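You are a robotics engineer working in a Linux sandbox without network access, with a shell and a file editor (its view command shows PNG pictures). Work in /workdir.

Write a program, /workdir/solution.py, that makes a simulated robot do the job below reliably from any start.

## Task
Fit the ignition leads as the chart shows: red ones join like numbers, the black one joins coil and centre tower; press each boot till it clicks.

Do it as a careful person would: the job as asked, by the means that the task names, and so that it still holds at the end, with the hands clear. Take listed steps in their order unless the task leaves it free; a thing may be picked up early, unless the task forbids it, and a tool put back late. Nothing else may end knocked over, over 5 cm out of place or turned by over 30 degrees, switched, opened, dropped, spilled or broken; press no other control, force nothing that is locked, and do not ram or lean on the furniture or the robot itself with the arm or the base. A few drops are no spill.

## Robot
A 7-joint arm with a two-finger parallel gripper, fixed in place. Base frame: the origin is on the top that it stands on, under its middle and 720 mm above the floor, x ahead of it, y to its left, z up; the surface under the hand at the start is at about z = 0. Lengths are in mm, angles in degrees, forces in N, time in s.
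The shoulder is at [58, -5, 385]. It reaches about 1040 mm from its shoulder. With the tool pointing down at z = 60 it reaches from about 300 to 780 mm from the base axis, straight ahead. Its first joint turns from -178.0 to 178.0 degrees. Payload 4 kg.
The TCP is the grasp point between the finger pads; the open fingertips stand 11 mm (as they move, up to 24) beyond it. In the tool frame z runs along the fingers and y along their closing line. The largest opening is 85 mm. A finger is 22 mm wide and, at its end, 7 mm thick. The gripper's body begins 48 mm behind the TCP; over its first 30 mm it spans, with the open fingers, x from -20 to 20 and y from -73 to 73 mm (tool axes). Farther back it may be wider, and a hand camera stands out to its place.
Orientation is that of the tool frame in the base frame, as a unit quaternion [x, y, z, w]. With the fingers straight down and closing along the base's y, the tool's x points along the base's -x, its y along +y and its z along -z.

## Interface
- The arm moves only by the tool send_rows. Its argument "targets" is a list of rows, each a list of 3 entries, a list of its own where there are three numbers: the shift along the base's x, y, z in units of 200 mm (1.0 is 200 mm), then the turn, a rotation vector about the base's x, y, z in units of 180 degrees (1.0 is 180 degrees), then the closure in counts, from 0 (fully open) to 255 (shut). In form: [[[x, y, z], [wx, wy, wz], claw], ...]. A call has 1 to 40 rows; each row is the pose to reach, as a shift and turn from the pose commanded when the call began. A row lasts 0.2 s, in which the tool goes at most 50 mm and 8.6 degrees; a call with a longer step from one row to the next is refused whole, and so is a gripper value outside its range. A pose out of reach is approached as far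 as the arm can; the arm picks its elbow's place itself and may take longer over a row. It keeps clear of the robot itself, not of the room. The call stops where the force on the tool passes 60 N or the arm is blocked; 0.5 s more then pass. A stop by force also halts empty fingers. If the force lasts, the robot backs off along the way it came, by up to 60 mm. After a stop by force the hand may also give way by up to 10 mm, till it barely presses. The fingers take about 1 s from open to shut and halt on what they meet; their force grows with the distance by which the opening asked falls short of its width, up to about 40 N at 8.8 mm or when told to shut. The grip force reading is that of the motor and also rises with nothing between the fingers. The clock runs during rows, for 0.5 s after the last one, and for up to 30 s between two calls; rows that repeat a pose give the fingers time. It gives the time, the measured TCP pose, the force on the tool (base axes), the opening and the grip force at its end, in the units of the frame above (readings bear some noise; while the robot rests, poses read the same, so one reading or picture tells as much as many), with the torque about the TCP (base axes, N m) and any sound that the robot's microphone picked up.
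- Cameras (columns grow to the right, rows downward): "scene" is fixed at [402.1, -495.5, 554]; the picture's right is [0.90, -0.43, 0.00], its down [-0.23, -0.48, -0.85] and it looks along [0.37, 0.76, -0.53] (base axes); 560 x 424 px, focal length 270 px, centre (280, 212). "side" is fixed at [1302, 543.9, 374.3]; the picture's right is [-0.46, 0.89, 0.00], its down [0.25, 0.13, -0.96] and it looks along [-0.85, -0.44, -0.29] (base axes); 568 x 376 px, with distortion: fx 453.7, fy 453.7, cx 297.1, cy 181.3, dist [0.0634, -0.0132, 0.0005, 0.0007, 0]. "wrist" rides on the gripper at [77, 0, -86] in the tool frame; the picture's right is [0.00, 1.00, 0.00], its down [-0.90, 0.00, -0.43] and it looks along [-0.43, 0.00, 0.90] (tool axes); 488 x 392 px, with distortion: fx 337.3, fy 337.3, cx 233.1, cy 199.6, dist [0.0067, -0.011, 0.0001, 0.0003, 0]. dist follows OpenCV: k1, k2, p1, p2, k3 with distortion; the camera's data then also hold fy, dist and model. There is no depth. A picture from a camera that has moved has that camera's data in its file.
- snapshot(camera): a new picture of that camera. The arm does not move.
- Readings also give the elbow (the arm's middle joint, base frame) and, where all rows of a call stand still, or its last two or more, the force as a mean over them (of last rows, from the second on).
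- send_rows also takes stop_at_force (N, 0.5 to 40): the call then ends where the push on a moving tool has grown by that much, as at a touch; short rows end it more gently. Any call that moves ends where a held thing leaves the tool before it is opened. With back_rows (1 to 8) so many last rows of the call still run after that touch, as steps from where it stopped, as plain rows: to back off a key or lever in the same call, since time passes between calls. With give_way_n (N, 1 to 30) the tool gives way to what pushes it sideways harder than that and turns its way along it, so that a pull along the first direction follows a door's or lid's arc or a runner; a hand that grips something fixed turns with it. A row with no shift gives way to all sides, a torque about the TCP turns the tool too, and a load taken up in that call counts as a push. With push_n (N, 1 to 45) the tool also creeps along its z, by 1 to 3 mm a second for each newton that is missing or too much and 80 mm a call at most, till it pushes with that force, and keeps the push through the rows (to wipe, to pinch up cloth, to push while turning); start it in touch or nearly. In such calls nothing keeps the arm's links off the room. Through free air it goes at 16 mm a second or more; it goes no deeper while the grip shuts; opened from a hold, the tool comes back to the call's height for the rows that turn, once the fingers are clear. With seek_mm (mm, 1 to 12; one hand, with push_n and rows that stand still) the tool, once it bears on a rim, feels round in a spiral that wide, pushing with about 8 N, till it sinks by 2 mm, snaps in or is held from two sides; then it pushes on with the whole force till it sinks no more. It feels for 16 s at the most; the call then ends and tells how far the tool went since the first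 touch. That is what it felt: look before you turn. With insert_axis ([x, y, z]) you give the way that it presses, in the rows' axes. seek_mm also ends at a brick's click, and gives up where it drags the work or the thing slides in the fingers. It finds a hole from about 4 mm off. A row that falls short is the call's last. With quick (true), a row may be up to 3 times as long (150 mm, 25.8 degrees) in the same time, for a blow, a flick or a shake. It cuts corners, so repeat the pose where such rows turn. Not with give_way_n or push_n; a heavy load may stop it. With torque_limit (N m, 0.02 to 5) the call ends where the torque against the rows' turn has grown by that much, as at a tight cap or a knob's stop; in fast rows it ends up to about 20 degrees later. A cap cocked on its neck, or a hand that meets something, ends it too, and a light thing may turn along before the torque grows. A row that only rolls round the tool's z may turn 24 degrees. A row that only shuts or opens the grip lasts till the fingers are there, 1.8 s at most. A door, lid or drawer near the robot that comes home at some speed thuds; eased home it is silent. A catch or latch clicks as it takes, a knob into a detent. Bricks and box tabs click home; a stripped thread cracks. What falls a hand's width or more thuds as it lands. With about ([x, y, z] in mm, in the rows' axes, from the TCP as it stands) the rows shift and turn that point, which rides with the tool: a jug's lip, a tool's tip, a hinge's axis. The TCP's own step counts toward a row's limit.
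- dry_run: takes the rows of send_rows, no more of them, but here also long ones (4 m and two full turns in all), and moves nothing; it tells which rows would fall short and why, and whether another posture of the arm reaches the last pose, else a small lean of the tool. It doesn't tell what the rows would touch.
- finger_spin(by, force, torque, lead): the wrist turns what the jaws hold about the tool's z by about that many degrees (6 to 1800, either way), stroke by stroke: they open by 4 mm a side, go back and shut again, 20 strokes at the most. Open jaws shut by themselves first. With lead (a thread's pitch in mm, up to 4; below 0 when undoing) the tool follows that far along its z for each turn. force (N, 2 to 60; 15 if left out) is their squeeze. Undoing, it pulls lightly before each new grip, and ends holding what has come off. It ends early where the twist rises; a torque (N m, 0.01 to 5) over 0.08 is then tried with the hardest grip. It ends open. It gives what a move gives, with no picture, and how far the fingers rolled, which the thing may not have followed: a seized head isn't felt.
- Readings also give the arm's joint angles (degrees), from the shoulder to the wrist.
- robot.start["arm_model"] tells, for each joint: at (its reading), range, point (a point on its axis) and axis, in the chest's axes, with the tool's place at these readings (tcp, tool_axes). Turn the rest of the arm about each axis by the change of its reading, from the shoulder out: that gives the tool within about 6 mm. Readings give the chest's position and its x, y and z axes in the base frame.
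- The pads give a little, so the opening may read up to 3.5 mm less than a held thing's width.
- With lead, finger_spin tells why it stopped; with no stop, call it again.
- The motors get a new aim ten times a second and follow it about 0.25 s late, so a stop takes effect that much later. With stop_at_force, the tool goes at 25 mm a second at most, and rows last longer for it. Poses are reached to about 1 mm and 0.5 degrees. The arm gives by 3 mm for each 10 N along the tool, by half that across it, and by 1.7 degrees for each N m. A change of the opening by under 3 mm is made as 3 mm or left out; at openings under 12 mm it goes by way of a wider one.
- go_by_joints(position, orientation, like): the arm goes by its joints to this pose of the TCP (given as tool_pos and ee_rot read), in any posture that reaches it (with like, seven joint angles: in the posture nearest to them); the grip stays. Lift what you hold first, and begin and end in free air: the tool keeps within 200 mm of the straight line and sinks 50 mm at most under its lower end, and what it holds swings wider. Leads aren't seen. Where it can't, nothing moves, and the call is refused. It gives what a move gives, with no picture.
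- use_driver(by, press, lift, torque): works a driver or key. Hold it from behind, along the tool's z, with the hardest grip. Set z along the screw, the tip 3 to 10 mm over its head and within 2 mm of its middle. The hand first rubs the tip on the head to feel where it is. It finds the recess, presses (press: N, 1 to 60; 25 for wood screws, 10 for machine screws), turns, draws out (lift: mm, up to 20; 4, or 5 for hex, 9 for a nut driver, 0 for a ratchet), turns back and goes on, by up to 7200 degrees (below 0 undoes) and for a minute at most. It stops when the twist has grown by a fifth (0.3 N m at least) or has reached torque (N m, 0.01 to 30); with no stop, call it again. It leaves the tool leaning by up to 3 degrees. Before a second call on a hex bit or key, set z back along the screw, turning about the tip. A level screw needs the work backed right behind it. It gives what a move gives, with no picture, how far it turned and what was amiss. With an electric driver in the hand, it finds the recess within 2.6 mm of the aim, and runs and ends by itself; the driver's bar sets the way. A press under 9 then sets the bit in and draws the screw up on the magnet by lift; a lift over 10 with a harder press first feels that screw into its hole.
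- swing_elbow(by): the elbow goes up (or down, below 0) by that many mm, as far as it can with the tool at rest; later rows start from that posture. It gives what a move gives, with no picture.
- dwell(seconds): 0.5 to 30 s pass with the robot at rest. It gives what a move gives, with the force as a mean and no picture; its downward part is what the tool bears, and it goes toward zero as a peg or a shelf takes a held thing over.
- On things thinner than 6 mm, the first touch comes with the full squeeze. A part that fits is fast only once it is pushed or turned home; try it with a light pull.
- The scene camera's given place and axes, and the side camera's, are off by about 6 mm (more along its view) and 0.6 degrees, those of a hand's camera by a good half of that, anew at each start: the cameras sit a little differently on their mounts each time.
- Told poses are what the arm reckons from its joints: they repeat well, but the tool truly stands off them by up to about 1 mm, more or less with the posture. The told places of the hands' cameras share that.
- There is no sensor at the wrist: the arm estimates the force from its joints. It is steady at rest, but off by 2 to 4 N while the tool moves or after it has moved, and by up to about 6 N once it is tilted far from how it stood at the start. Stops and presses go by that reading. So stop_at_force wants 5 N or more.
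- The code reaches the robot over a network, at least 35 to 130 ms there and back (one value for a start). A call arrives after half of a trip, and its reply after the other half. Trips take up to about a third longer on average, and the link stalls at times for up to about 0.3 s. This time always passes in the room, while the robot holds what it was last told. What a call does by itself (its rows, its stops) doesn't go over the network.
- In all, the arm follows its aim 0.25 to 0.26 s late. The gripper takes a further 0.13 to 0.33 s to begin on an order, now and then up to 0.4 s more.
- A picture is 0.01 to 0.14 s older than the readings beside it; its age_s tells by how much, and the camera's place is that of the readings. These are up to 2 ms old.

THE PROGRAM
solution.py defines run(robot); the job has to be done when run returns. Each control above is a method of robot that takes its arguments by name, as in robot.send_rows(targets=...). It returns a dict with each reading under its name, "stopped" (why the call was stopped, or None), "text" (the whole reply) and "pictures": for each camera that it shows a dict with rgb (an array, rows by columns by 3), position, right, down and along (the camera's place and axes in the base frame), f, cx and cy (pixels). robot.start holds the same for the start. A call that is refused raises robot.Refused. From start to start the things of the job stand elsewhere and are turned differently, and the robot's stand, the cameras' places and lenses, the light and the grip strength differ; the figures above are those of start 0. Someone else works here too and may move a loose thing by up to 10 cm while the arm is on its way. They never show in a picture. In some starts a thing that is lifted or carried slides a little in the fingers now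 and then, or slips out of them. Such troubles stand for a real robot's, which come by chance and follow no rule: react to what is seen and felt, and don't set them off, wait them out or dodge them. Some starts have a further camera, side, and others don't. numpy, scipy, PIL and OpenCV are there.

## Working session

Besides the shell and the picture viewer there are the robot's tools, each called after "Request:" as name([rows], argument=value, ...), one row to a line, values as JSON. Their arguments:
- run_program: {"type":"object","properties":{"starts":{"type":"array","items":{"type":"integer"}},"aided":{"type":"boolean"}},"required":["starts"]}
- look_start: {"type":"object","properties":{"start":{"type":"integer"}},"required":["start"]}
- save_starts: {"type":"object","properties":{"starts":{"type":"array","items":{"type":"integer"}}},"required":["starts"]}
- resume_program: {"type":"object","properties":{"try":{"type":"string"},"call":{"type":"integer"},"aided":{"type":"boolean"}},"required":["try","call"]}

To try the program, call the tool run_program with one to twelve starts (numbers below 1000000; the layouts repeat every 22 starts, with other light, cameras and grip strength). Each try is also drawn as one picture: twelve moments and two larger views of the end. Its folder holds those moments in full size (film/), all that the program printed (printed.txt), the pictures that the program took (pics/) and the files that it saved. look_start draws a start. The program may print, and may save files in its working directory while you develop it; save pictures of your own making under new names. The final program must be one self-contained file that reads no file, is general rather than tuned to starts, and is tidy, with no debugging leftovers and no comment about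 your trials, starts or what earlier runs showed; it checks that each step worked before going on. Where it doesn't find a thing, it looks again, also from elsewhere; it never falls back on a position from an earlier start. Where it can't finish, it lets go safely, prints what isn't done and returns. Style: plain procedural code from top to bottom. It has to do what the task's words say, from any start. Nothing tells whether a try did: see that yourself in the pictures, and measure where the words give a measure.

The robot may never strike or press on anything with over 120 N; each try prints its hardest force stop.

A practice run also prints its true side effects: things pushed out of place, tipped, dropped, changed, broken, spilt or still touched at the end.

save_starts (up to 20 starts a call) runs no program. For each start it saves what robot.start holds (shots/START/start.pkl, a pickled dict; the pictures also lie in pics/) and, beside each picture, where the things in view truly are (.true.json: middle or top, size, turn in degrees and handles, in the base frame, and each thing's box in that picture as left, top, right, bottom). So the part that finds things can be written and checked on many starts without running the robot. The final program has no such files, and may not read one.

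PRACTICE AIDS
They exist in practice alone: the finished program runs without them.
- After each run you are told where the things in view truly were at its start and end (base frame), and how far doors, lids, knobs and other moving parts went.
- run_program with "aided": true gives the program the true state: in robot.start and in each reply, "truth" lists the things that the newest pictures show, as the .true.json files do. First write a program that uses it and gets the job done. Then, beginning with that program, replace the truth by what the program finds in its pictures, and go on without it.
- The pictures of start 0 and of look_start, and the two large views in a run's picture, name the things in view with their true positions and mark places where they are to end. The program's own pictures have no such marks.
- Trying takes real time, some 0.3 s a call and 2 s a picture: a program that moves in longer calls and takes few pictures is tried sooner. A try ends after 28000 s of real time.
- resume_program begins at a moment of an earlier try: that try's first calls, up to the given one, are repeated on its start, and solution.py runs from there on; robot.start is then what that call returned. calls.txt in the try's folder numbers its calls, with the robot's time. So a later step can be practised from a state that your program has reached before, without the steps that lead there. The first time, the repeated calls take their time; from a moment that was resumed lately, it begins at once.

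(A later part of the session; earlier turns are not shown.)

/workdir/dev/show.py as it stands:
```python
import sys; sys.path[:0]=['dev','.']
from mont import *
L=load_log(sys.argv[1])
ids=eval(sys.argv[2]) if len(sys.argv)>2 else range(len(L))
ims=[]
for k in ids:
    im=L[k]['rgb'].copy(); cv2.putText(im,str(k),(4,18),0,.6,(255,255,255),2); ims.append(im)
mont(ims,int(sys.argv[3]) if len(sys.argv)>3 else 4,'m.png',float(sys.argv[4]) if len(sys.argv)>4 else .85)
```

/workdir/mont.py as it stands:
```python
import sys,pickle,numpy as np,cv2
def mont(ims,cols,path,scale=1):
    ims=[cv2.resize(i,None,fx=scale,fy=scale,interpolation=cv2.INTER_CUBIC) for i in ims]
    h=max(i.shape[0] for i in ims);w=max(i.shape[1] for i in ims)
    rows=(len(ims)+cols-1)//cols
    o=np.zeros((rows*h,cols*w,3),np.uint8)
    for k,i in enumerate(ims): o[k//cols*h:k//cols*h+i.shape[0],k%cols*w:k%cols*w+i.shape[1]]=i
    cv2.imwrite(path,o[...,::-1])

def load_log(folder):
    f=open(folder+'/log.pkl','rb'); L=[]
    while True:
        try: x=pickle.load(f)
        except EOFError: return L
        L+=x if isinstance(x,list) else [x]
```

View /workdir/m.png

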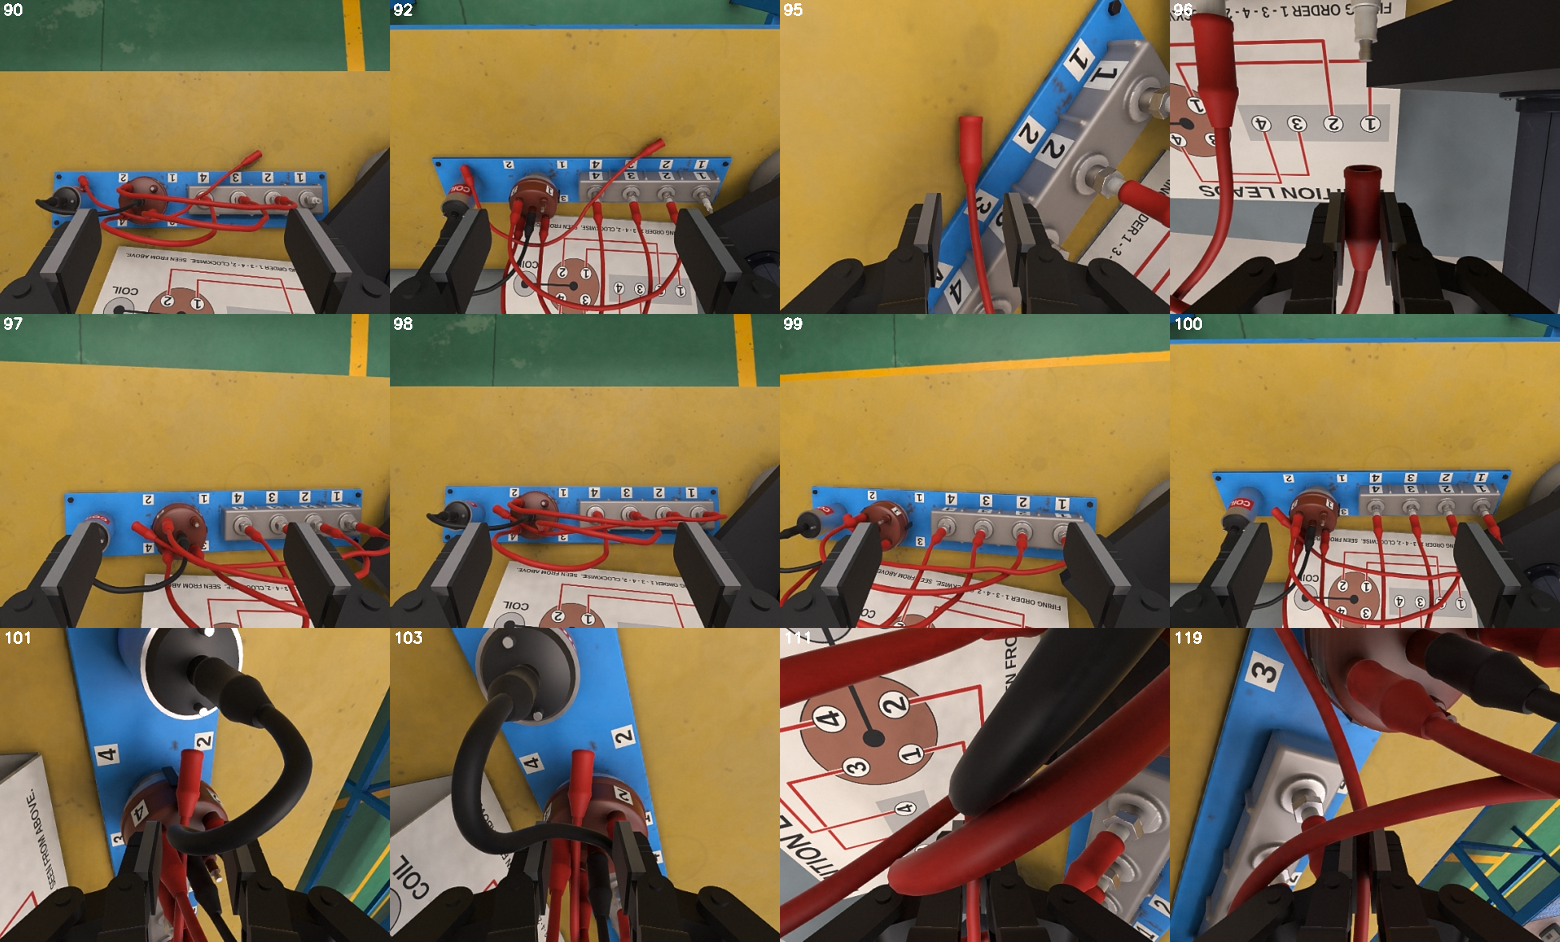

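```bash
cd /workdir; sed -n '/^ 383.4 read/,/^ 522.0 plan/p' runs/021_start153/dev.txt | grep -E "^        |read_scene" | cut -c1-200; python dev/show.py runs/021_start153 "[9,39,47,54,56,61,62,63,64,65,66,72]" 4 0.8
```

```text
 383.4 read_scene [pic 56, cpu 3.0] scene 6 high 1850
        red -9  0.97 [-287. -186.    8.] z0.00 |  0.95 [ 265. -176.    9.] z0.02
        red 42  0.95 [-231. -105.    6.] z-0.65 |  0.86 [ 111. -112.   11.] z-0.64
        black 4  0.94 [-133. -100.    8.] z0.00 |  0.93 [ 229. -118.    8.] z0.00
 399.9 read_scene [pic 59, cpu 3.9] scene 7 high 2328
        red -3  0.97 [-287. -186.    8.] z0.00 |  0.95 [ 266. -176.    8.] z0.00
        red 48  0.95 [-231. -105.    6.] z-0.65 |  0.87 [ 112. -112.   10.] z-0.64
        black 1  0.94 [-133. -100.    8.] z0.00 |  0.94 [ 229. -118.    8.] z0.00
 462.2 read_scene [pic 66, cpu 3.8] scene 8 high 3114
        red -7  0.97 [-287. -186.    8.] z0.00 |  0.94 [ 265. -176.    9.] z0.01
        red 78  0.97 [-251. -103.    8.] z-0.17 |  0.69 [144. -43.  15.] z-0.83
        black -344 centre tower 0.80 [  0.   0. 102.] z-1.00 |  0.75 [-231.  -12.   93.] z-0.73
 522.0 read_scene [pic 74, cpu 3.5] scene 9 high 2105
        red -3  0.97 [-287. -186.    8.] z0.00 |  0.92 [ 265. -176.   10.] z0.02
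        red 73  0.97 [-251. -103.    8.] z-0.17 |  0.71 [145. -43.  15.] z-0.83
```

View /workdir/m.png

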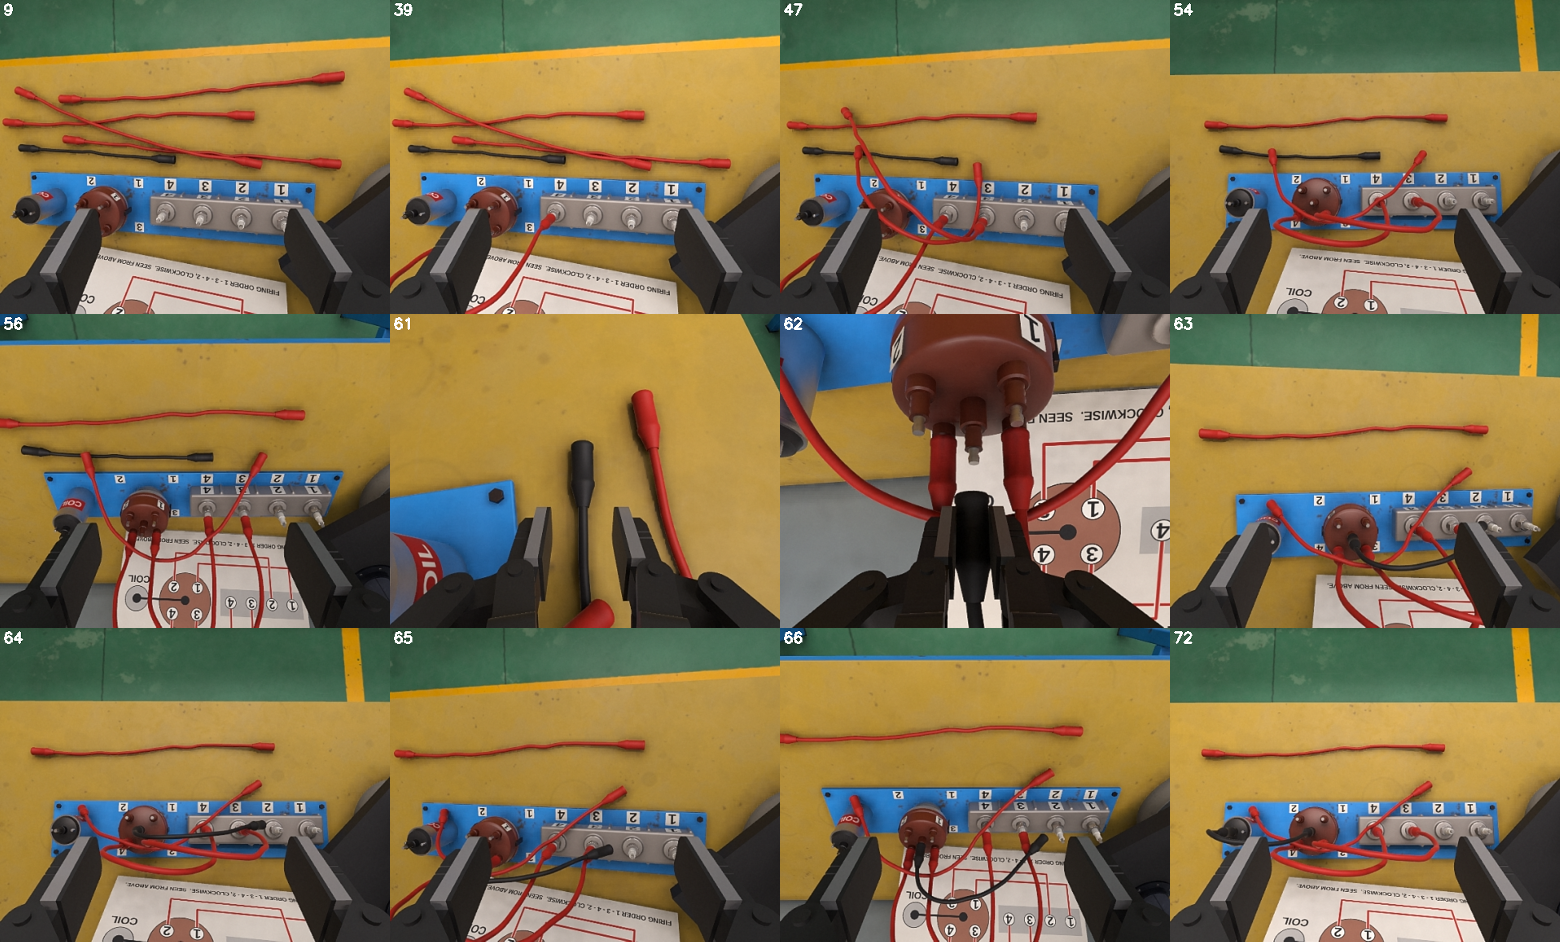

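```bash
cd /workdir; ls; ls src dev; cp -r src dev/src_v5; cat src/a_base.py
```

```text
__pycache__
build.sh
dev
m.png
m2.png
m_scene.png
m_side.png
m_wrist.png
mont.py
pics
runs
shots
solution.py
src
start0
truth.txt
dev:
board0.pkl
coarse.pkl
e2.py
e3.py
e4.py
e5.py
ed.py
hook.py
iss.sh
kin.py
layouts.py
lib.py
mkres.py
show.py
src_v1
src_v2
src_v3
src_v4
survey1.py
t1.py
t10.py
t11.py
t12.py
t13.py
t14.py
t15.py
t16.py
t17.py
t18.py
t19.py
t2.py
t20.py
t21.py
t22.py
t23.py
t24.py
t25.py
t26.py
t27.py
t28.py
t29.py
t3.py
t30.py
t4.py
t5.py
t6.py
t7.py
t8.py
t9.py
v1.py
x1.py
x2.py

src:
a_base.py
b_board.py
c_leads.py
d_plan.py
e_work.py
"""Fit four red ignition leads and the black coil lead, pressing each boot on till it clicks.

Lengths are in mm and angles in degrees. Board frame: the origin is on the bench under the middle
of the distributor cap, u runs from the plugs to the coil, v from the front to the chart.
"""
from types import SimpleNamespace

import cv2
import numpy as np
from scipy.optimize import least_squares
from scipy.spatial import cKDTree
from scipy.spatial.transform import Rotation

UP = np.array([0.0, 0.0, 1.0])
TOOL_DOWN = np.diag([1.0, -1.0, -1.0])

# The engine board, in its own frame.
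TERMINALS = {
    "plug 1": (-340, 0, 94), "plug 2": (-268, 0, 94), "plug 3": (-196, 0, 94), "plug 4": (-124, 0, 94),
    "tower 1": (-23.3, -23.3, 113), "tower 2": (23.3, -23.3, 113),
    "tower 3": (-23.3, 23.3, 113), "tower 4": (23.3, 23.3, 113),
    "centre tower": (0, 0, 121), "coil": (145, 0, 129)}
# From the back of the cap to its front, so that no fitted boot stands in the hand's way.
PAIRS = [("tower 4", "plug 4"), ("tower 3", "plug 3"), ("centre tower", "coil"), ("tower 2", "plug 2"), ("tower 1", "plug 1")]
PLATE_TOP = 8.5
LABELS = [(u, -48, 12) for u in (-340, -268, -196, -124)] + [(u, v, 10) for u in (-54.5, 54.5) for v in (-48, 48)]
BOXES = [((-405, -62, 0), (211, 62, PLATE_TOP)), ((-377, -29, 0), (-89, 29, 42))]
CYLINDERS = [(0, 0, 47, 35, 86), (0, 0, 28, 0, 35), (145, 0, 28, 0, 102)]

# The robot's own stand, in the base frame.
STAND_BOXES = [((-97, -125, 58), (118, 218, 102))]
STAND_CYLINDERS = [(0, 0, 112, 0, 60), (-60, 175, 35, 100, 1200), (60, 0, 60, 100, 440)]


# ---------------------------------------------------------------- geometry

def norm(v):
    return np.sqrt((v * v).sum(-1))


def unit(v):
    v = np.asarray(v, float)
    return v / np.maximum(norm(v), 1e-9)[..., None]


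def wrap(angle):
    return (angle + 180) % 360 - 180


def turn(rotvec):
    rotvec = np.asarray(rotvec, float)
    return Rotation.from_rotvec(rotvec.reshape(-1, 3)).as_matrix().reshape(rotvec.shape[:-1] + (3, 3))


def turn_between(r_from, r_to):
    r = r_to @ np.swapaxes(r_from, -1, -2)
    return Rotation.from_matrix(r.reshape(-1, 3, 3)).as_rotvec().reshape(r.shape[:-2] + (3,))


def apply(r, v):
    return (r @ v[..., None])[..., 0]


def yawed(angle):
    return turn(np.radians(angle)[..., None] * UP)


def across(axis):
    """Two unit vectors square to the axis and to each other; the first is level."""
    first = unit(np.cross(axis, [1e-4, 2e-4, 1.0]))
    return first, np.cross(axis, first)


def grid(*ranges):
    return np.stack(np.meshgrid(*ranges, indexing="ij"), -1).reshape(-1, len(ranges)).astype(float)


def to_base(job, points):
    return np.asarray(points, float) @ job.axes.T + job.origin


def to_board(job, points):
    return (points - job.origin) @ job.axes


def lean_and_roll(r):
    """Split a tool orientation into its lean from straight down and its roll about the vertical."""
    axis = np.cross(-UP, r[..., 2])
    lean = unit(axis) * np.arctan2(norm(axis), -r[..., 2, 2])[..., None]
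    x = apply(turn(-lean), r[..., 0])
    return lean, np.degrees(np.arctan2(x[..., 1], x[..., 0]))


def sweep(p0, r0, p1, r1, steps, long_way=0):
    """Poses from one (left out) to another; the steps make the first axis."""
    (lean0, roll0), (lean1, roll1) = lean_and_roll(r0), lean_and_roll(r1)
    roll = wrap(roll1 - roll0)
    roll = roll - 360 * np.sign(roll) * long_way
    shape = np.broadcast_shapes(p0.shape[:-1], p1.shape[:-1], roll.shape)
    t = (np.arange(1, steps + 1) / steps).reshape((-1,) + (1,) * len(shape)) + np.zeros(shape)
    return (p0 + t[..., None] * (p1 - p0),
            turn(lean0 + t[..., None] * (lean1 - lean0)) @ yawed(roll0 + t * roll) @ TOOL_DOWN)


# ---------------------------------------------------------------- the arm

def read_arm(start):
    model = start["arm_model"]
    chest, axes = np.array(start["chest position"]), unit(model["axis"])
    skews = np.array([np.cross(np.eye(3), a) for a in axes])
    limits = np.array(model["range"])
    limits[1, 0] = -25  # the upper arm is not to lean back toward the wall
    return SimpleNamespace(at=np.array(model["at"]), limits=limits, axes=axes, skews=skews,
                           points=np.array(model["point"]) + chest, tcp=np.array(model["tcp"]) + chest,
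                           tool=np.array(model["tool_axes"]).T)


def forward(arm, joints):
    """Tool pose, joint points and joint axes for many postures."""
    change = np.radians(joints - arm.at)[..., None, None]
    turns = np.eye(3) + np.sin(change) * arm.skews + (1 - np.cos(change)) * (arm.skews @ arm.skews)
    r, points, axes = turns[:, 0], [np.broadcast_to(arm.points[0], (len(joints), 3))], [turns[:, 0] @ arm.axes[0]]
    for j in range(1, 7):
        points.append(points[-1] + r @ (arm.points[j] - arm.points[j - 1]))
        axes.append(r @ arm.axes[j])
        r = r @ turns[:, j]
    return points[-1] + r @ (arm.tcp - arm.points[6]), r @ arm.tool, np.stack(points, 1), np.stack(axes, 1)


def follow(arm, joints, ps, rs):
    """Predict the arm along paths, as it moves its joints least. Gives the last postures, the
    least room to a joint limit or a singularity (below 0 when out of reach) and points on the arm's links."""
    joints = joints + np.zeros((ps.shape[1], 7))
    room, links = np.full(len(joints), 99.0), []
    for p_want, r_want in zip(ps, rs):
        for _ in range(3):
            p, r, points, axes = forward(arm, joints)
            error = np.concatenate([(p_want - p) / 1000, np.cross(r, r_want, axis=1).sum(2) / 2], 1)
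            rates = np.concatenate([np.cross(axes, p[:, None] - points) / 1000, axes], 2)
            ease = np.swapaxes(rates, 1, 2) @ rates + 2e-5 * np.eye(6)
            step = apply(rates, np.linalg.solve(ease, error[..., None])[..., 0])
            joints = joints + np.degrees(step / np.maximum(1, np.abs(step).max(1, keepdims=True) / 0.4))
        room = np.minimum(room, np.minimum(joints - arm.limits[:, 0], arm.limits[:, 1] - joints).min(1))
        room = np.minimum(room, 420 * np.sqrt(np.linalg.eigvalsh(ease)[:, 0]) - 5)
        room[norm(error[:, :3]) > 0.006] = -50
        links.append(np.stack([points[:, 2], points[:, 3], (points[:, 3] + points[:, 5]) / 2], 1))
    return joints, room, np.array(links)


def note_reply(job, reply):
    job.reply = reply
    job.joints = np.array(reply["joint angles"])
    job.at = np.array(reply["tool_pos"])
    job.at_r = Rotation.from_quat(reply["ee_rot"]).as_matrix()
    job.force = np.array(reply.get("mean force", reply["contact_force"]))
    job.heard = "snap" in reply["text"] or "click" in reply["text"]
    return not reply["stopped"] and "out of reach" not in reply["text"]


def rows_for(job, ps, rs):
    count = float(np.clip(round(254 - 3 * job.opening), 0, 255)) if job.opening > 0 else 255.0
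    return [[((p - job.p) / 200).tolist(), (turn_between(job.r, r) / np.pi).tolist(), count] for p, r in zip(ps, rs)]


def send(job, ps, rs, **options):
    """Run through these poses, a row each. False if the arm was stopped or fell short."""
    while len(ps):
        far = np.flatnonzero(norm(turn_between(job.r, rs[:40])) > 2.9)
        n = far[0] if len(far) else min(40, len(ps))
        if not note_reply(job, job.robot.send_rows(targets=rows_for(job, ps[:n], rs[:n]), **options)):
            job.p, job.r = job.at, job.at_r
            return False
        job.p, job.r, ps, rs = ps[n - 1], rs[n - 1], ps[n:], rs[n:]
    return True


def glide(job, waypoints, pace=1.0, long_way=0, **options):
    """Move through (position, orientation) waypoints at a share of the top speed, and settle."""
    p, r, ps, rs = job.p, job.r, [], []
    for k, (p_next, r_next) in enumerate(waypoints):
        way = long_way if k == 0 else 0
        swing = np.degrees(norm(turn_between(*[np.concatenate([r[None], sweep(p, r, p_next, r_next, 24, way)[1]])[s]
                                               for s in (slice(0, -1), slice(1, None))]))).max() * 24
        leg = sweep(p, r, p_next, r_next, int(max(norm(p_next - p) / 48, swing / 8.3) / pace) + 1, way)
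        ps.append(leg[0])
        rs.append(leg[1])
        p, r = p_next, r_next
    return send(job, np.concatenate(ps + [p[None]]), np.concatenate(rs + [r[None]]), **options)


def shift(job, by, pace=1.0, **options):
    return glide(job, [(job.p + by, job.r)], pace, **options)


def set_fingers(job, opening):
    job.opening = opening
    send(job, np.array([job.p] * 2), np.array([job.r] * 2))


# ---------------------------------------------------------------- pictures

def as_view(picture):
    dist = picture.get("dist")
    return SimpleNamespace(rgb=picture["rgb"], eye=np.array(picture["position"], float),
                           axes=np.stack([picture["right"], picture["down"], picture["along"]], 1),
                           focal=(picture["f"], picture.get("fy", picture["f"])), centre=(picture["cx"], picture["cy"]),
                           dist=[0, 0, 0, 0] if dist is None else [float(k) for k in dist])


def remounted(view, error):
    """The view with its camera shifted (mm) and turned (mrad) in its own axes."""
    return SimpleNamespace(**{**vars(view), "eye": view.eye + view.axes @ error[:3],
                              "axes": view.axes @ turn(error[3:] / 1000)})


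def project(view, points, kind=np.float32):
    """Pixel columns, rows and depths of points."""
    local = (points.reshape(-1, 3) - view.eye).astype(kind) @ view.axes.astype(kind)
    depth = np.maximum(local[:, 2], 1e-3)
    x, y = local[:, 0] / depth, local[:, 1] / depth
    k1, k2, p1, p2 = view.dist[:4]
    r2 = np.minimum(x * x + y * y, 2)
    gain = 1 + r2 * (k1 + k2 * r2)
    x, y = x * gain + 2 * p1 * x * y + p2 * (r2 + 2 * x * x), y * gain + p1 * (r2 + 2 * y * y) + 2 * p2 * x * y
    return [a.reshape(points.shape[:-1]) for a in (view.focal[0] * x + view.centre[0], view.focal[1] * y + view.centre[1], depth)]


def lookup(image, cols, rows, outside=0.0):
    """Values of an image between its pixels."""
    count = cols.size
    maps = np.zeros((2, (count // 1024 + 1) * 1024), np.float32)
    maps[0, :count], maps[1, :count] = cols.ravel(), rows.ravel()
    maps = np.clip(maps, -9, 9999).reshape(2, -1, 1024)
    values = cv2.remap(image, maps[0], maps[1], cv2.INTER_LINEAR, borderValue=(outside,) * 4)
    return values.reshape((-1,) + image.shape[2:])[:count].reshape(cols.shape + image.shape[2:])


def sample(view, image, points, outside=0.0):
    return lookup(image, *project(view, points)[:2], outside)


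def ramp(value, zero, one):
    return np.clip((value - zero) / (one - zero), 0, 1)


def channels(view, blur=0.6):
    return cv2.split(cv2.GaussianBlur(view.rgb.astype(np.float32), (0, 0), blur) + 4)


def rough_colours(view):
    """How blue, how yellow and how red or brown each pixel is, from 0 to 1."""
    r, g, b = channels(view)
    return (ramp(b / r, 1.35, 1.75) * ramp(b / g, 1.05, 1.2),
            ramp(g / b, 1.25, 1.5) * ramp(r / g, 0.95, 1.05) * ramp(r / g, 1.9, 1.7),
            ramp(r / g, 1.55, 1.85) * ramp(g / b, 1.9, 1.6))


def camera_pose(job, eye, target, top):
    """Tool pose that puts the hand camera at eye, looking at target, with `top` up in the picture."""
    along = unit(target - eye)
    right = unit(np.cross(along, top))
    r = np.stack([right, np.cross(along, right), along], -1) @ job.camera_r.T
    return eye - r @ job.camera_p, r


# ---------------------------------------------------------------- finding the board

def search_board(views):
    """Best match of a blue plate with a brown cap on a yellow bench: (score, x, y, yaw)."""
    cell = 8
    xs, ys = np.meshgrid(np.arange(-900, 1100, cell), np.arange(-1000, 1000, cell))
    plane = np.stack([xs, ys, np.full(xs.shape, PLATE_TOP)], -1)
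    plate_like, cap_like = 0, 0
    for view in views:
        blue, yellow, brown = rough_colours(view)
        plate_like = plate_like + sample(view, blue - yellow / 2, plane)
        cap_like = cap_like + sample(view, brown, plane + 66 * UP)
    a, b = np.meshgrid(*[np.arange(-56, 57) * cell] * 2)
    disc = np.float32(np.hypot(a, b) < 40)
    cap_like = cv2.filter2D(cap_like, -1, disc / disc.sum())
    best = (-9, 0, 0, 0)
    for yaw in range(0, 360, 3):
        c, s = np.cos(np.radians(yaw)), np.sin(np.radians(yaw))
        u, v = a * c + b * s, b * c - a * s
        beyond = np.maximum(np.abs(u + 97) - 308, np.abs(v) - 62)
        bare = np.float32((beyond < 0) & ((u > -85) | (np.abs(v) > 30)) & (np.hypot(u, v) > 45))
        rim = np.float32((beyond > 4) & (beyond < 36))
        score = cv2.filter2D(plate_like, -1, bare / bare.sum() - rim / rim.sum()) + 0.6 * cap_like
        k = score.argmax()
        best = max(best, (score.flat[k], xs.flat[k], ys.flat[k], yaw))
    return best


def place_board(job, x, y, yaw):
    job.origin, job.axes, job.yaw = np.array([x, y, 0.0]), yawed(yaw), yaw


def board_depth(job, eye, rays):
    """How far along each ray the first part of the board lies, in lengths of that ray."""
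    eye, rays = to_board(job, eye), (rays @ job.axes + 1e-9).astype(np.float32)
    depth = np.full(rays.shape[:-1], 1e5, np.float32)
    flat = (rays[..., :2] ** 2).sum(-1)
    for low, high in BOXES[1:]:
        ends = np.float32(low - eye) / rays, np.float32(high - eye) / rays
        enter, leave = np.minimum(*ends).max(-1), np.maximum(*ends).min(-1)
        depth = np.where((enter < leave) & (enter > 0), np.minimum(depth, enter), depth)
    for u, v, radius, low, high in CYLINDERS + [(u, v, 6, 0, z) for u, v, z in TERMINALS.values()]:
        offset = np.float32((u, v) - eye[:2])
        middle = rays[..., :2] @ offset / flat
        chord = np.sqrt(np.maximum(middle ** 2 - (offset @ offset - radius ** 2) / flat, 0))
        ends = np.float32(low - eye[2]) / rays[..., 2], np.float32(high - eye[2]) / rays[..., 2]
        enter, leave = np.maximum(middle - chord, np.minimum(*ends)), np.minimum(middle + chord, np.maximum(*ends))
        depth = np.where((enter < leave) & (enter > 0), np.minimum(depth, enter), depth)
    return depth


def hidden(job, view, points):
    return board_depth(job, view.eye, points - view.eye) < 0.99
```

```bash
cd /workdir; cat src/e_work.py
```

```text
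# ---------------------------------------------------------------- moving and looking

# Places of the hand, and pairs of a camera place and what it looks at, in the board frame.
HOME = (-80, -200, 420)
SURVEY = [((130, -150, 530), (0, -100, 20)), ((-90, -20, 610), (-90, -90, 0)),
          ((-300, -150, 530), (-170, -100, 20)), ((-90, -380, 450), (-90, -90, 50))]
SECOND_SURVEY = [((120, -300, 480), (60, -60, 40)), ((-290, -300, 480), (-260, -60, 40)), ((-90, -200, 640), (-90, -40, 0))]
LABEL_VIEWS = [((20, -60, 350), (-20, -10, 0), -30), ((-10, -200, 280), (-40, 0, 40), -90), ((-200, -60, 350), (-150, -10, 0), -150)]


def steer(job, waypoints, pace):
    """Go through waypoints, feeling the way wherever the hand passes close to something rigid."""
    for waypoint in waypoints:
        centres, radii = hand_at(*trail_of((job.p, job.r), [waypoint], 10), max(job.opening, 17))
        guard = {"stop_at_force": 20} if (room_round(job, centres) - radii).min() < 12 else {}
        if not glide(job, [waypoint], pace, **guard):
            return False
    return True


def travel(job, p, r):
    """Move through free air, rolling the hand whichever way suits the joints."""
    rooms = [follow(job.arm, job.joints, *sweep(job.p, job.r, p[None], r[None], 24, way))[1][0] for way in (0, 1)]
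    return glide(job, [(p, r)], long_way=int(rooms[0] < 5 and rooms[1] > rooms[0] + 5))


def go_home(job):
    """Rise, go above the loose leads, open the hand and take up an easy posture."""
    p, r = to_base(job, HOME), yawed(job.yaw - 90) @ TOOL_DOWN
    if job.p[2] < 330:
        steer(job, [(np.r_[0.7 * job.p[:2] + 0.3 * p[:2], 350], sweep(job.p, job.r, p, r, 3)[1][0])], 0.7)
    job.opening = 85
    travel(job, p, r)
    easy = np.array([[bearing(p - (60, 0, 0)), 30, 0, 90, 0, 60, 0]])
    p0, r0 = forward(job.arm, easy)[:2]
    easy = follow(job.arm, easy, *sweep(p0, r0, p[None], r0, 10))[0][0]
    easy[6] = wrap(job.yaw - 90 - lean_and_roll(r0)[1][0])
    if np.abs(job.joints - easy).max() > 15:
        try:
            note_reply(job, job.robot.go_by_joints(position=p.tolist(), orientation=Rotation.from_matrix(r).as_quat().tolist(),
                                                   like=easy.tolist()))
            job.p, job.r = job.at, job.at_r
        except job.robot.Refused:
            pass


def snap(job):
    return as_view(job.robot.snapshot(camera="wrist")["pictures"]["wrist"])


def look(job):
    return find_colours(job, remounted(snap(job), job.mount_error))


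def aim(job, eye, target, top=-90):
    """Point the hand camera at a place on the board, from as near to `eye` as the arm easily gets."""
    eye, target = to_base(job, eye), to_base(job, target)
    inward, turned = grid(np.arange(-180, 241, 30), (0, -25, 25, -50, 50)).T
    eyes = eye - np.outer(inward, unit(np.r_[eye[:2] - (60, 0), 0]))
    targets = target - np.outer(inward / 4, unit(np.r_[target[:2] - (60, 0), 0]))
    p, r = camera_pose(job, eyes, targets, yawed(job.yaw + top + turned)[..., 0])
    cost = path_cost(job, NO_CABLES, job.joints, (job.p, job.r), [(p, r)], 85, 20)[0]
    k = np.argmin(np.abs(inward) + 3 * np.abs(turned) + 40 * cost)
    glide(job, [(p[k], r[k])])


def survey(job, places):
    views = []
    for place in places:
        aim(job, *place)
        views.append(find_colours(job, registered(job, remounted(snap(job), job.mount_error))))
    return views


def places_round(point):
    """Camera places that show a point on the board from three sides, clear of the fingers."""
    u, v, z = np.clip(point, (-520, -330, 0), (380, 160, 150))
    return [((u + du, v + dv, 470), (u, v + 50, z)) for du, dv in ((-120, -90), (0, -240), (120, -90))]


def find_board(job):
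    """Find the board, and measure it and the hand camera. False if it can't be found."""
    views = [as_view(picture) for picture in job.robot.start["pictures"].values()]
    shift(job, UP * (HOME[2] - job.p[2]))
    for attempt in range(3):
        score, *place = search_board(views)
        if score > 0.6:
            place_board(job, *place)
            go_home(job)
            raw = []
            for place in LABEL_VIEWS + SURVEY:
                aim(job, *place)
                raw.append(snap(job))
            if calibrate(job, raw):
                read_light(job, [remounted(view, job.mount_error) for view in raw])
                return True
        for angle in (-70, -35, 0, 35, 70):
            travel(job, yawed(angle) @ (400 + 60 * attempt, 0, 500), yawed(angle) @ TOOL_DOWN)
            views.append(snap(job))
    return False


# ---------------------------------------------------------------- taking a boot

def side_views(job, cables, boot):
    """From in front of a boot, swing the hand round it to each side as far as is free, and look."""
    front, views = (job.p, job.r), []
    for side in (-1, 1):
        angles = np.array((28, 20, 12))
        swings = turn(np.outer(np.radians(side * angles), boot.axis))
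        p, r = boot.mouth + swings @ (front[0] - boot.mouth), swings @ front[1]
        cost = path_cost(job, cables, job.joints, front, [(p, r)], job.opening, 5)[0] - angles / 8
        k = cost.argmin()
        if cost[k] < 2 and steer(job, [(p[k], r[k])], 0.8):
            views.append(look(job))
        steer(job, [front], 0.8)
    return views


def free_side(job, views, boot):
    """The level direction, square to a boot, in which least lies beside it."""
    sides = np.outer((-1, 1), across(boot.axis)[0])
    back, out, down = grid(np.arange(5, 45, 5), (13, 16, 20, 26, 32), (0, 4)).T
    clutter = []
    for side in sides:
        points = boot.mouth - np.outer(back, boot.axis) + np.outer(out, side) - np.outer(down, UP)
        taken = np.maximum(*[thickness(views, colour, points) for colour in CABLE]) > 0
        clutter.append(((taken | (room_round(job, points) < 2)) / out).sum())
    return sides[np.argmin(clutter)]


def look_closely(job, scene, grasp):
    """Go in front of the chosen boot, measure it from near and correct the grasp. False if it isn't there."""
    boot, job.opening = grasp.boot, grasp.opening
    far, near = way_in(grasp.p, grasp.r, grasp.inward)[:2]
    if not (glide(job, [far], long_way=grasp.long_way) and steer(job, [near], 0.6)):
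        return False
    views = side_views(job, cables_beside(scene, boot), boot) + [look(job)]
    views += scene.views if len(views) < 2 else []
    starts = boot.mouth + 5 * np.r_[np.zeros((2, 3)), np.eye(3), -np.eye(3)]
    mouths, axes, _ = fit_boots(views, boot.colour, starts, np.tile(boot.axis, (len(starts), 1)), 2.0, 4.0)
    mouths, axes, scores = fit_boots(views, boot.colour, mouths, axes, 0.9, 1.2)
    k = scores.argmax()
    if scores[k] < 0.45 or norm(mouths[k] - boot.mouth) > 25 or axes[k] @ boot.axis < 0.8:
        return False
    boot.mouth, boot.axis, boot.score = mouths[k], axes[k], scores[k]
    rest_on_bench(boot)
    grasp.inward = unit(grasp.inward - (grasp.inward @ boot.axis) * boot.axis)
    grasp.r = grip_frame(boot.axis, grasp.inward, np.array(grasp.slant))
    grasp.p = boot.mouth - grasp.r @ grasp.mouth
    grasp.opening = min(OPENINGS, key=lambda opening: finger_cost(views, grasp.p, grasp.r, grasp.inward, opening))
    grasp.free_side = free_side(job, views, boot)
    return True


def holding(job):
    return 14.5 < job.reply["width"] < 19.5


def draw_aside(job, grasp):
    """With a finger resting on a lead that lies alongside, push the boot clear of that lead."""
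    start = job.at - grasp.inward
    nudge(job, start)
    set_fingers(job, 20)
    glide(job, [(start + 22 * grasp.free_side, job.r)], 0.12, stop_at_force=12)
    moved = ((job.at - start) @ grasp.free_side) * grasp.free_side
    grasp.p, grasp.boot.mouth = grasp.p + moved, grasp.boot.mouth + moved


def take(job, grasp):
    """Close the fingers on the boot, and note how it lies in them. False if they didn't get it."""
    if grasp.opening != job.opening:
        set_fingers(job, grasp.opening)
    if not steer(job, [(grasp.p - 20 * grasp.inward, grasp.r)], 0.5):
        return False
    lag = job.p - job.at
    for attempt in range(2):
        glide(job, [(grasp.p + lag, grasp.r)], 0.15, stop_at_force=9)
        short = (grasp.p - job.at) @ grasp.inward
        if short < min(2.5, grasp.depth - 2.5):
            mouth, axis = (grasp.boot.mouth - job.at) @ job.at_r, grasp.boot.axis @ job.at_r
            job.mouth, job.slant = mouth * (1, 0, 1), np.degrees(np.arctan2(axis[2], axis[0]))
            set_fingers(job, 0)
            return holding(job)
        if attempt or short > grasp.depth + 3:
            break
        draw_aside(job, grasp)
    return False


# ---------------------------------------------------------------- pressing it on

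SEARCH = [(0, 0), (3, 0), (-3, 0), (6, 0), (-6, 0), (0, 3), (0, -3), (3, 3.5), (-3, -3.5), (3, -3.5), (-3, 3.5), (9, 0), (-9, 0)]


def nudge(job, p):
    """One short step, then stand still for a steady force reading."""
    return send(job, np.array([p] * 3), np.array([job.r] * 3))


def press(job, seat):
    """Press the boot straight down from above a terminal. Gives "home", "beside" or "stuck"."""
    steer(job, [(seat + (SEATED + 5) * UP, job.r)], 0.3)
    nudge(job, job.p + (seat - job.at) * (1, 1, 0))
    rest, side = job.force, job.p[:2]
    for step in range(16):
        nudge(job, np.r_[side, job.p[2] - (8 if step == 0 else 4)])
        push, depth = job.force - rest, seat[2] + SEATED - job.at[2]
        if job.heard and depth > 10:
            return "home"
        if push[2] > 9 and depth < 8 or depth > SEATED + 9 and push[2] < 15:
            return "beside"
        if push[2] > 44:
            break
        if depth > 6:
            side = side + np.clip(0.15 * push[:2], -1.5, 1.5)
    return "stuck"


def carry(job, grasp, waypoints, pace):
    """Take the held boot through waypoints, and note the way back. False if it is stopped or lost."""
    for waypoint in waypoints:
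        grasp.way_back.insert(0, (job.p, job.r))
        if not (steer(job, [waypoint], pace) and holding(job)):
            return False
    return True


def fit(job, plan):
    """Carry the held boot to its terminal and press it till it clicks."""
    seat, r = seat_pose(job, plan.name, plan.heading, np.array(job.slant), job.mouth)
    if not carry(job, plan.grasp, way_up(job.p, job.r), 0.4):
        return False
    way = way_to_seat(job, job.p, job.r, seat, r, plan.trail if plan.hangs_free else None, plan.early, plan.low)
    if not carry(job, plan.grasp, way, 0.6):
        return False
    ahead = yawed(job.yaw + plan.heading)
    for along, aside in SEARCH:
        if press(job, seat + ahead @ (along, aside, 0)) == "home":
            return True
        glide(job, [(np.r_[job.at[:2], seat[2] + SEATED + 8], r)], 0.2)
        if not holding(job):
            break
    return False


def let_go(job, plan):
    """Open the fingers round the fitted boot and back away, on the side away from its cable."""
    glide(job, [(job.at + 0.5 * UP, job.r)], 0.2)
    set_fingers(job, RELEASE_OPENING)
    cable_side = np.sign(yawed(job.yaw + plan.trail)[:, 0] @ job.r[:, 1])
    steer(job, way_out(job.p, job.r, 0 if plan.lead.ends[0].on else -40 * cable_side), 0.6)


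def put_back(job, grasp):
    """Lay the boot, if it is still held, back where it was taken, and draw the open hand away."""
    if holding(job) and grasp.way_back:
        for waypoint in grasp.way_back[:-1]:
            steer(job, [waypoint], 0.5)
        glide(job, [(grasp.p + 6 * UP, grasp.r)], 0.4, stop_at_force=9)
    set_fingers(job, 30)
    steer(job, [(job.p + 30 * UP - 70 * job.r[:, 2], job.r)], 0.5)


def move_lead(job, plan):
    """Take a lead by its cable and bring its loose boots to the front, never pulling hard."""
    job.opening, (p, r) = CABLE_OPENING, plan.way[1]
    if glide(job, plan.way[:1]) and steer(job, [(p - 20 * r[:, 2], r)], 0.4):
        if not glide(job, [(p + 4 * r[:, 2], r)], 0.15, stop_at_force=9):
            nudge(job, job.at - 2 * r[:, 2])
        set_fingers(job, 0)
        if 3 < job.reply["width"] < 12:
            for waypoint in plan.way[2:-1]:
                if not glide(job, [waypoint], 0.5, stop_at_force=12):
                    break
    set_fingers(job, CABLE_OPENING)
    steer(job, [(job.p - 110 * job.r[:, 2], job.r)], 0.5)
    job.failures = []


# ---------------------------------------------------------------- the job

def next_pair(job):
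    """The pair of terminals to work on: one that is half done comes first. None if none is left."""
    left = [pair for pair in PAIRS if not job.fitted >= set(pair) and job.misses[pair] < 12]
    return min(left, key=job.fitted.isdisjoint, default=None)


def plan_next(job, scene, pair):
    """A plan for one more end of this pair, or None; and the leads that it was chosen from."""
    anchor = next((name for name in pair if name in job.fitted), None)
    leads = [lead for lead in scene.leads if lead.colour == colour_for(pair[0]) and lead.ends[0].on == anchor]
    names = [name for name in pair if name != anchor and (anchor or name != "coil")]
    return plan_fit(job, scene, leads, names) if leads else None, leads


def fit_next(job, views, pair):
    """Take a boot and press it on one terminal of the pair. False if that didn't work."""
    scene = read_scene(job, views)
    plan, leads = plan_next(job, scene, pair)
    if not plan or plan.cost > AWKWARD_PLAN or plan.grasp.boot.score < 0.65 or job.misses[pair] > 1:
        spot = plan.grasp.boot.mouth if plan else leads[0].cable[-1] if leads and job.misses[pair] % 2 == 0 else None
        views = views + survey(job, SECOND_SURVEY if spot is None else places_round(to_board(job, spot)))
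        go_home(job)
        scene = read_scene(job, views)
        plan, leads = plan_next(job, scene, pair)
    cost = plan.cost if plan else np.inf
    just_moved = job.misses[pair] and not job.failures
    if cost > (WORST_PLAN if just_moved else AWKWARD_PLAN) and (plan or leads and job.misses[pair]):
        move = plan_move(job, scene, plan.lead if plan else leads[0])
        if move.cost < min(cost, WORST_PLAN):
            move_lead(job, move)
            return False
    if cost > WORST_PLAN:
        return False
    if look_closely(job, scene, plan.grasp) and take(job, plan.grasp) and fit(job, plan):
        job.clicked.add(plan.name)
        job.fitted.add(plan.name)
        job.failures, job.misses[pair] = [], 0
        let_go(job, plan)
        return True
    job.failures.append(plan.grasp)
    put_back(job, plan.grasp)
    return False


def run(robot):
    job = SimpleNamespace(robot=robot, arm=read_arm(robot.start), opening=85, clicked=set(), fitted=set(), failures=[],
                          misses=dict.fromkeys(PAIRS, 0))
    note_reply(job, robot.start)
    job.p, job.r = job.at, job.at_r
    camera = as_view(robot.start["pictures"]["wrist"])
    job.camera_p, job.camera_r = job.r.T @ (camera.eye - job.p), job.r.T @ camera.axes
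    if not find_board(job):
        print("Not done: the engine board wasn't found, so no lead is fitted.")
        return
    for _ in range(50):
        go_home(job)
        views = survey(job, SURVEY if next_pair(job) else SECOND_SURVEY)
        for name in job.clicked:
            bare = is_bare(job, views, name)
            if bare is not None:
                job.fitted = job.fitted - {name} if bare else job.fitted | {name}
        pair = next_pair(job)
        if not pair:
            break
        if not fit_next(job, views, pair):
            job.misses[pair] += 1
    go_home(job)
    missing = [name for pair in PAIRS for name in pair if name not in job.fitted]
    print("Not done: no boot is fitted on " + ", ".join(missing) + "." if missing else "All five leads are fitted.")
```

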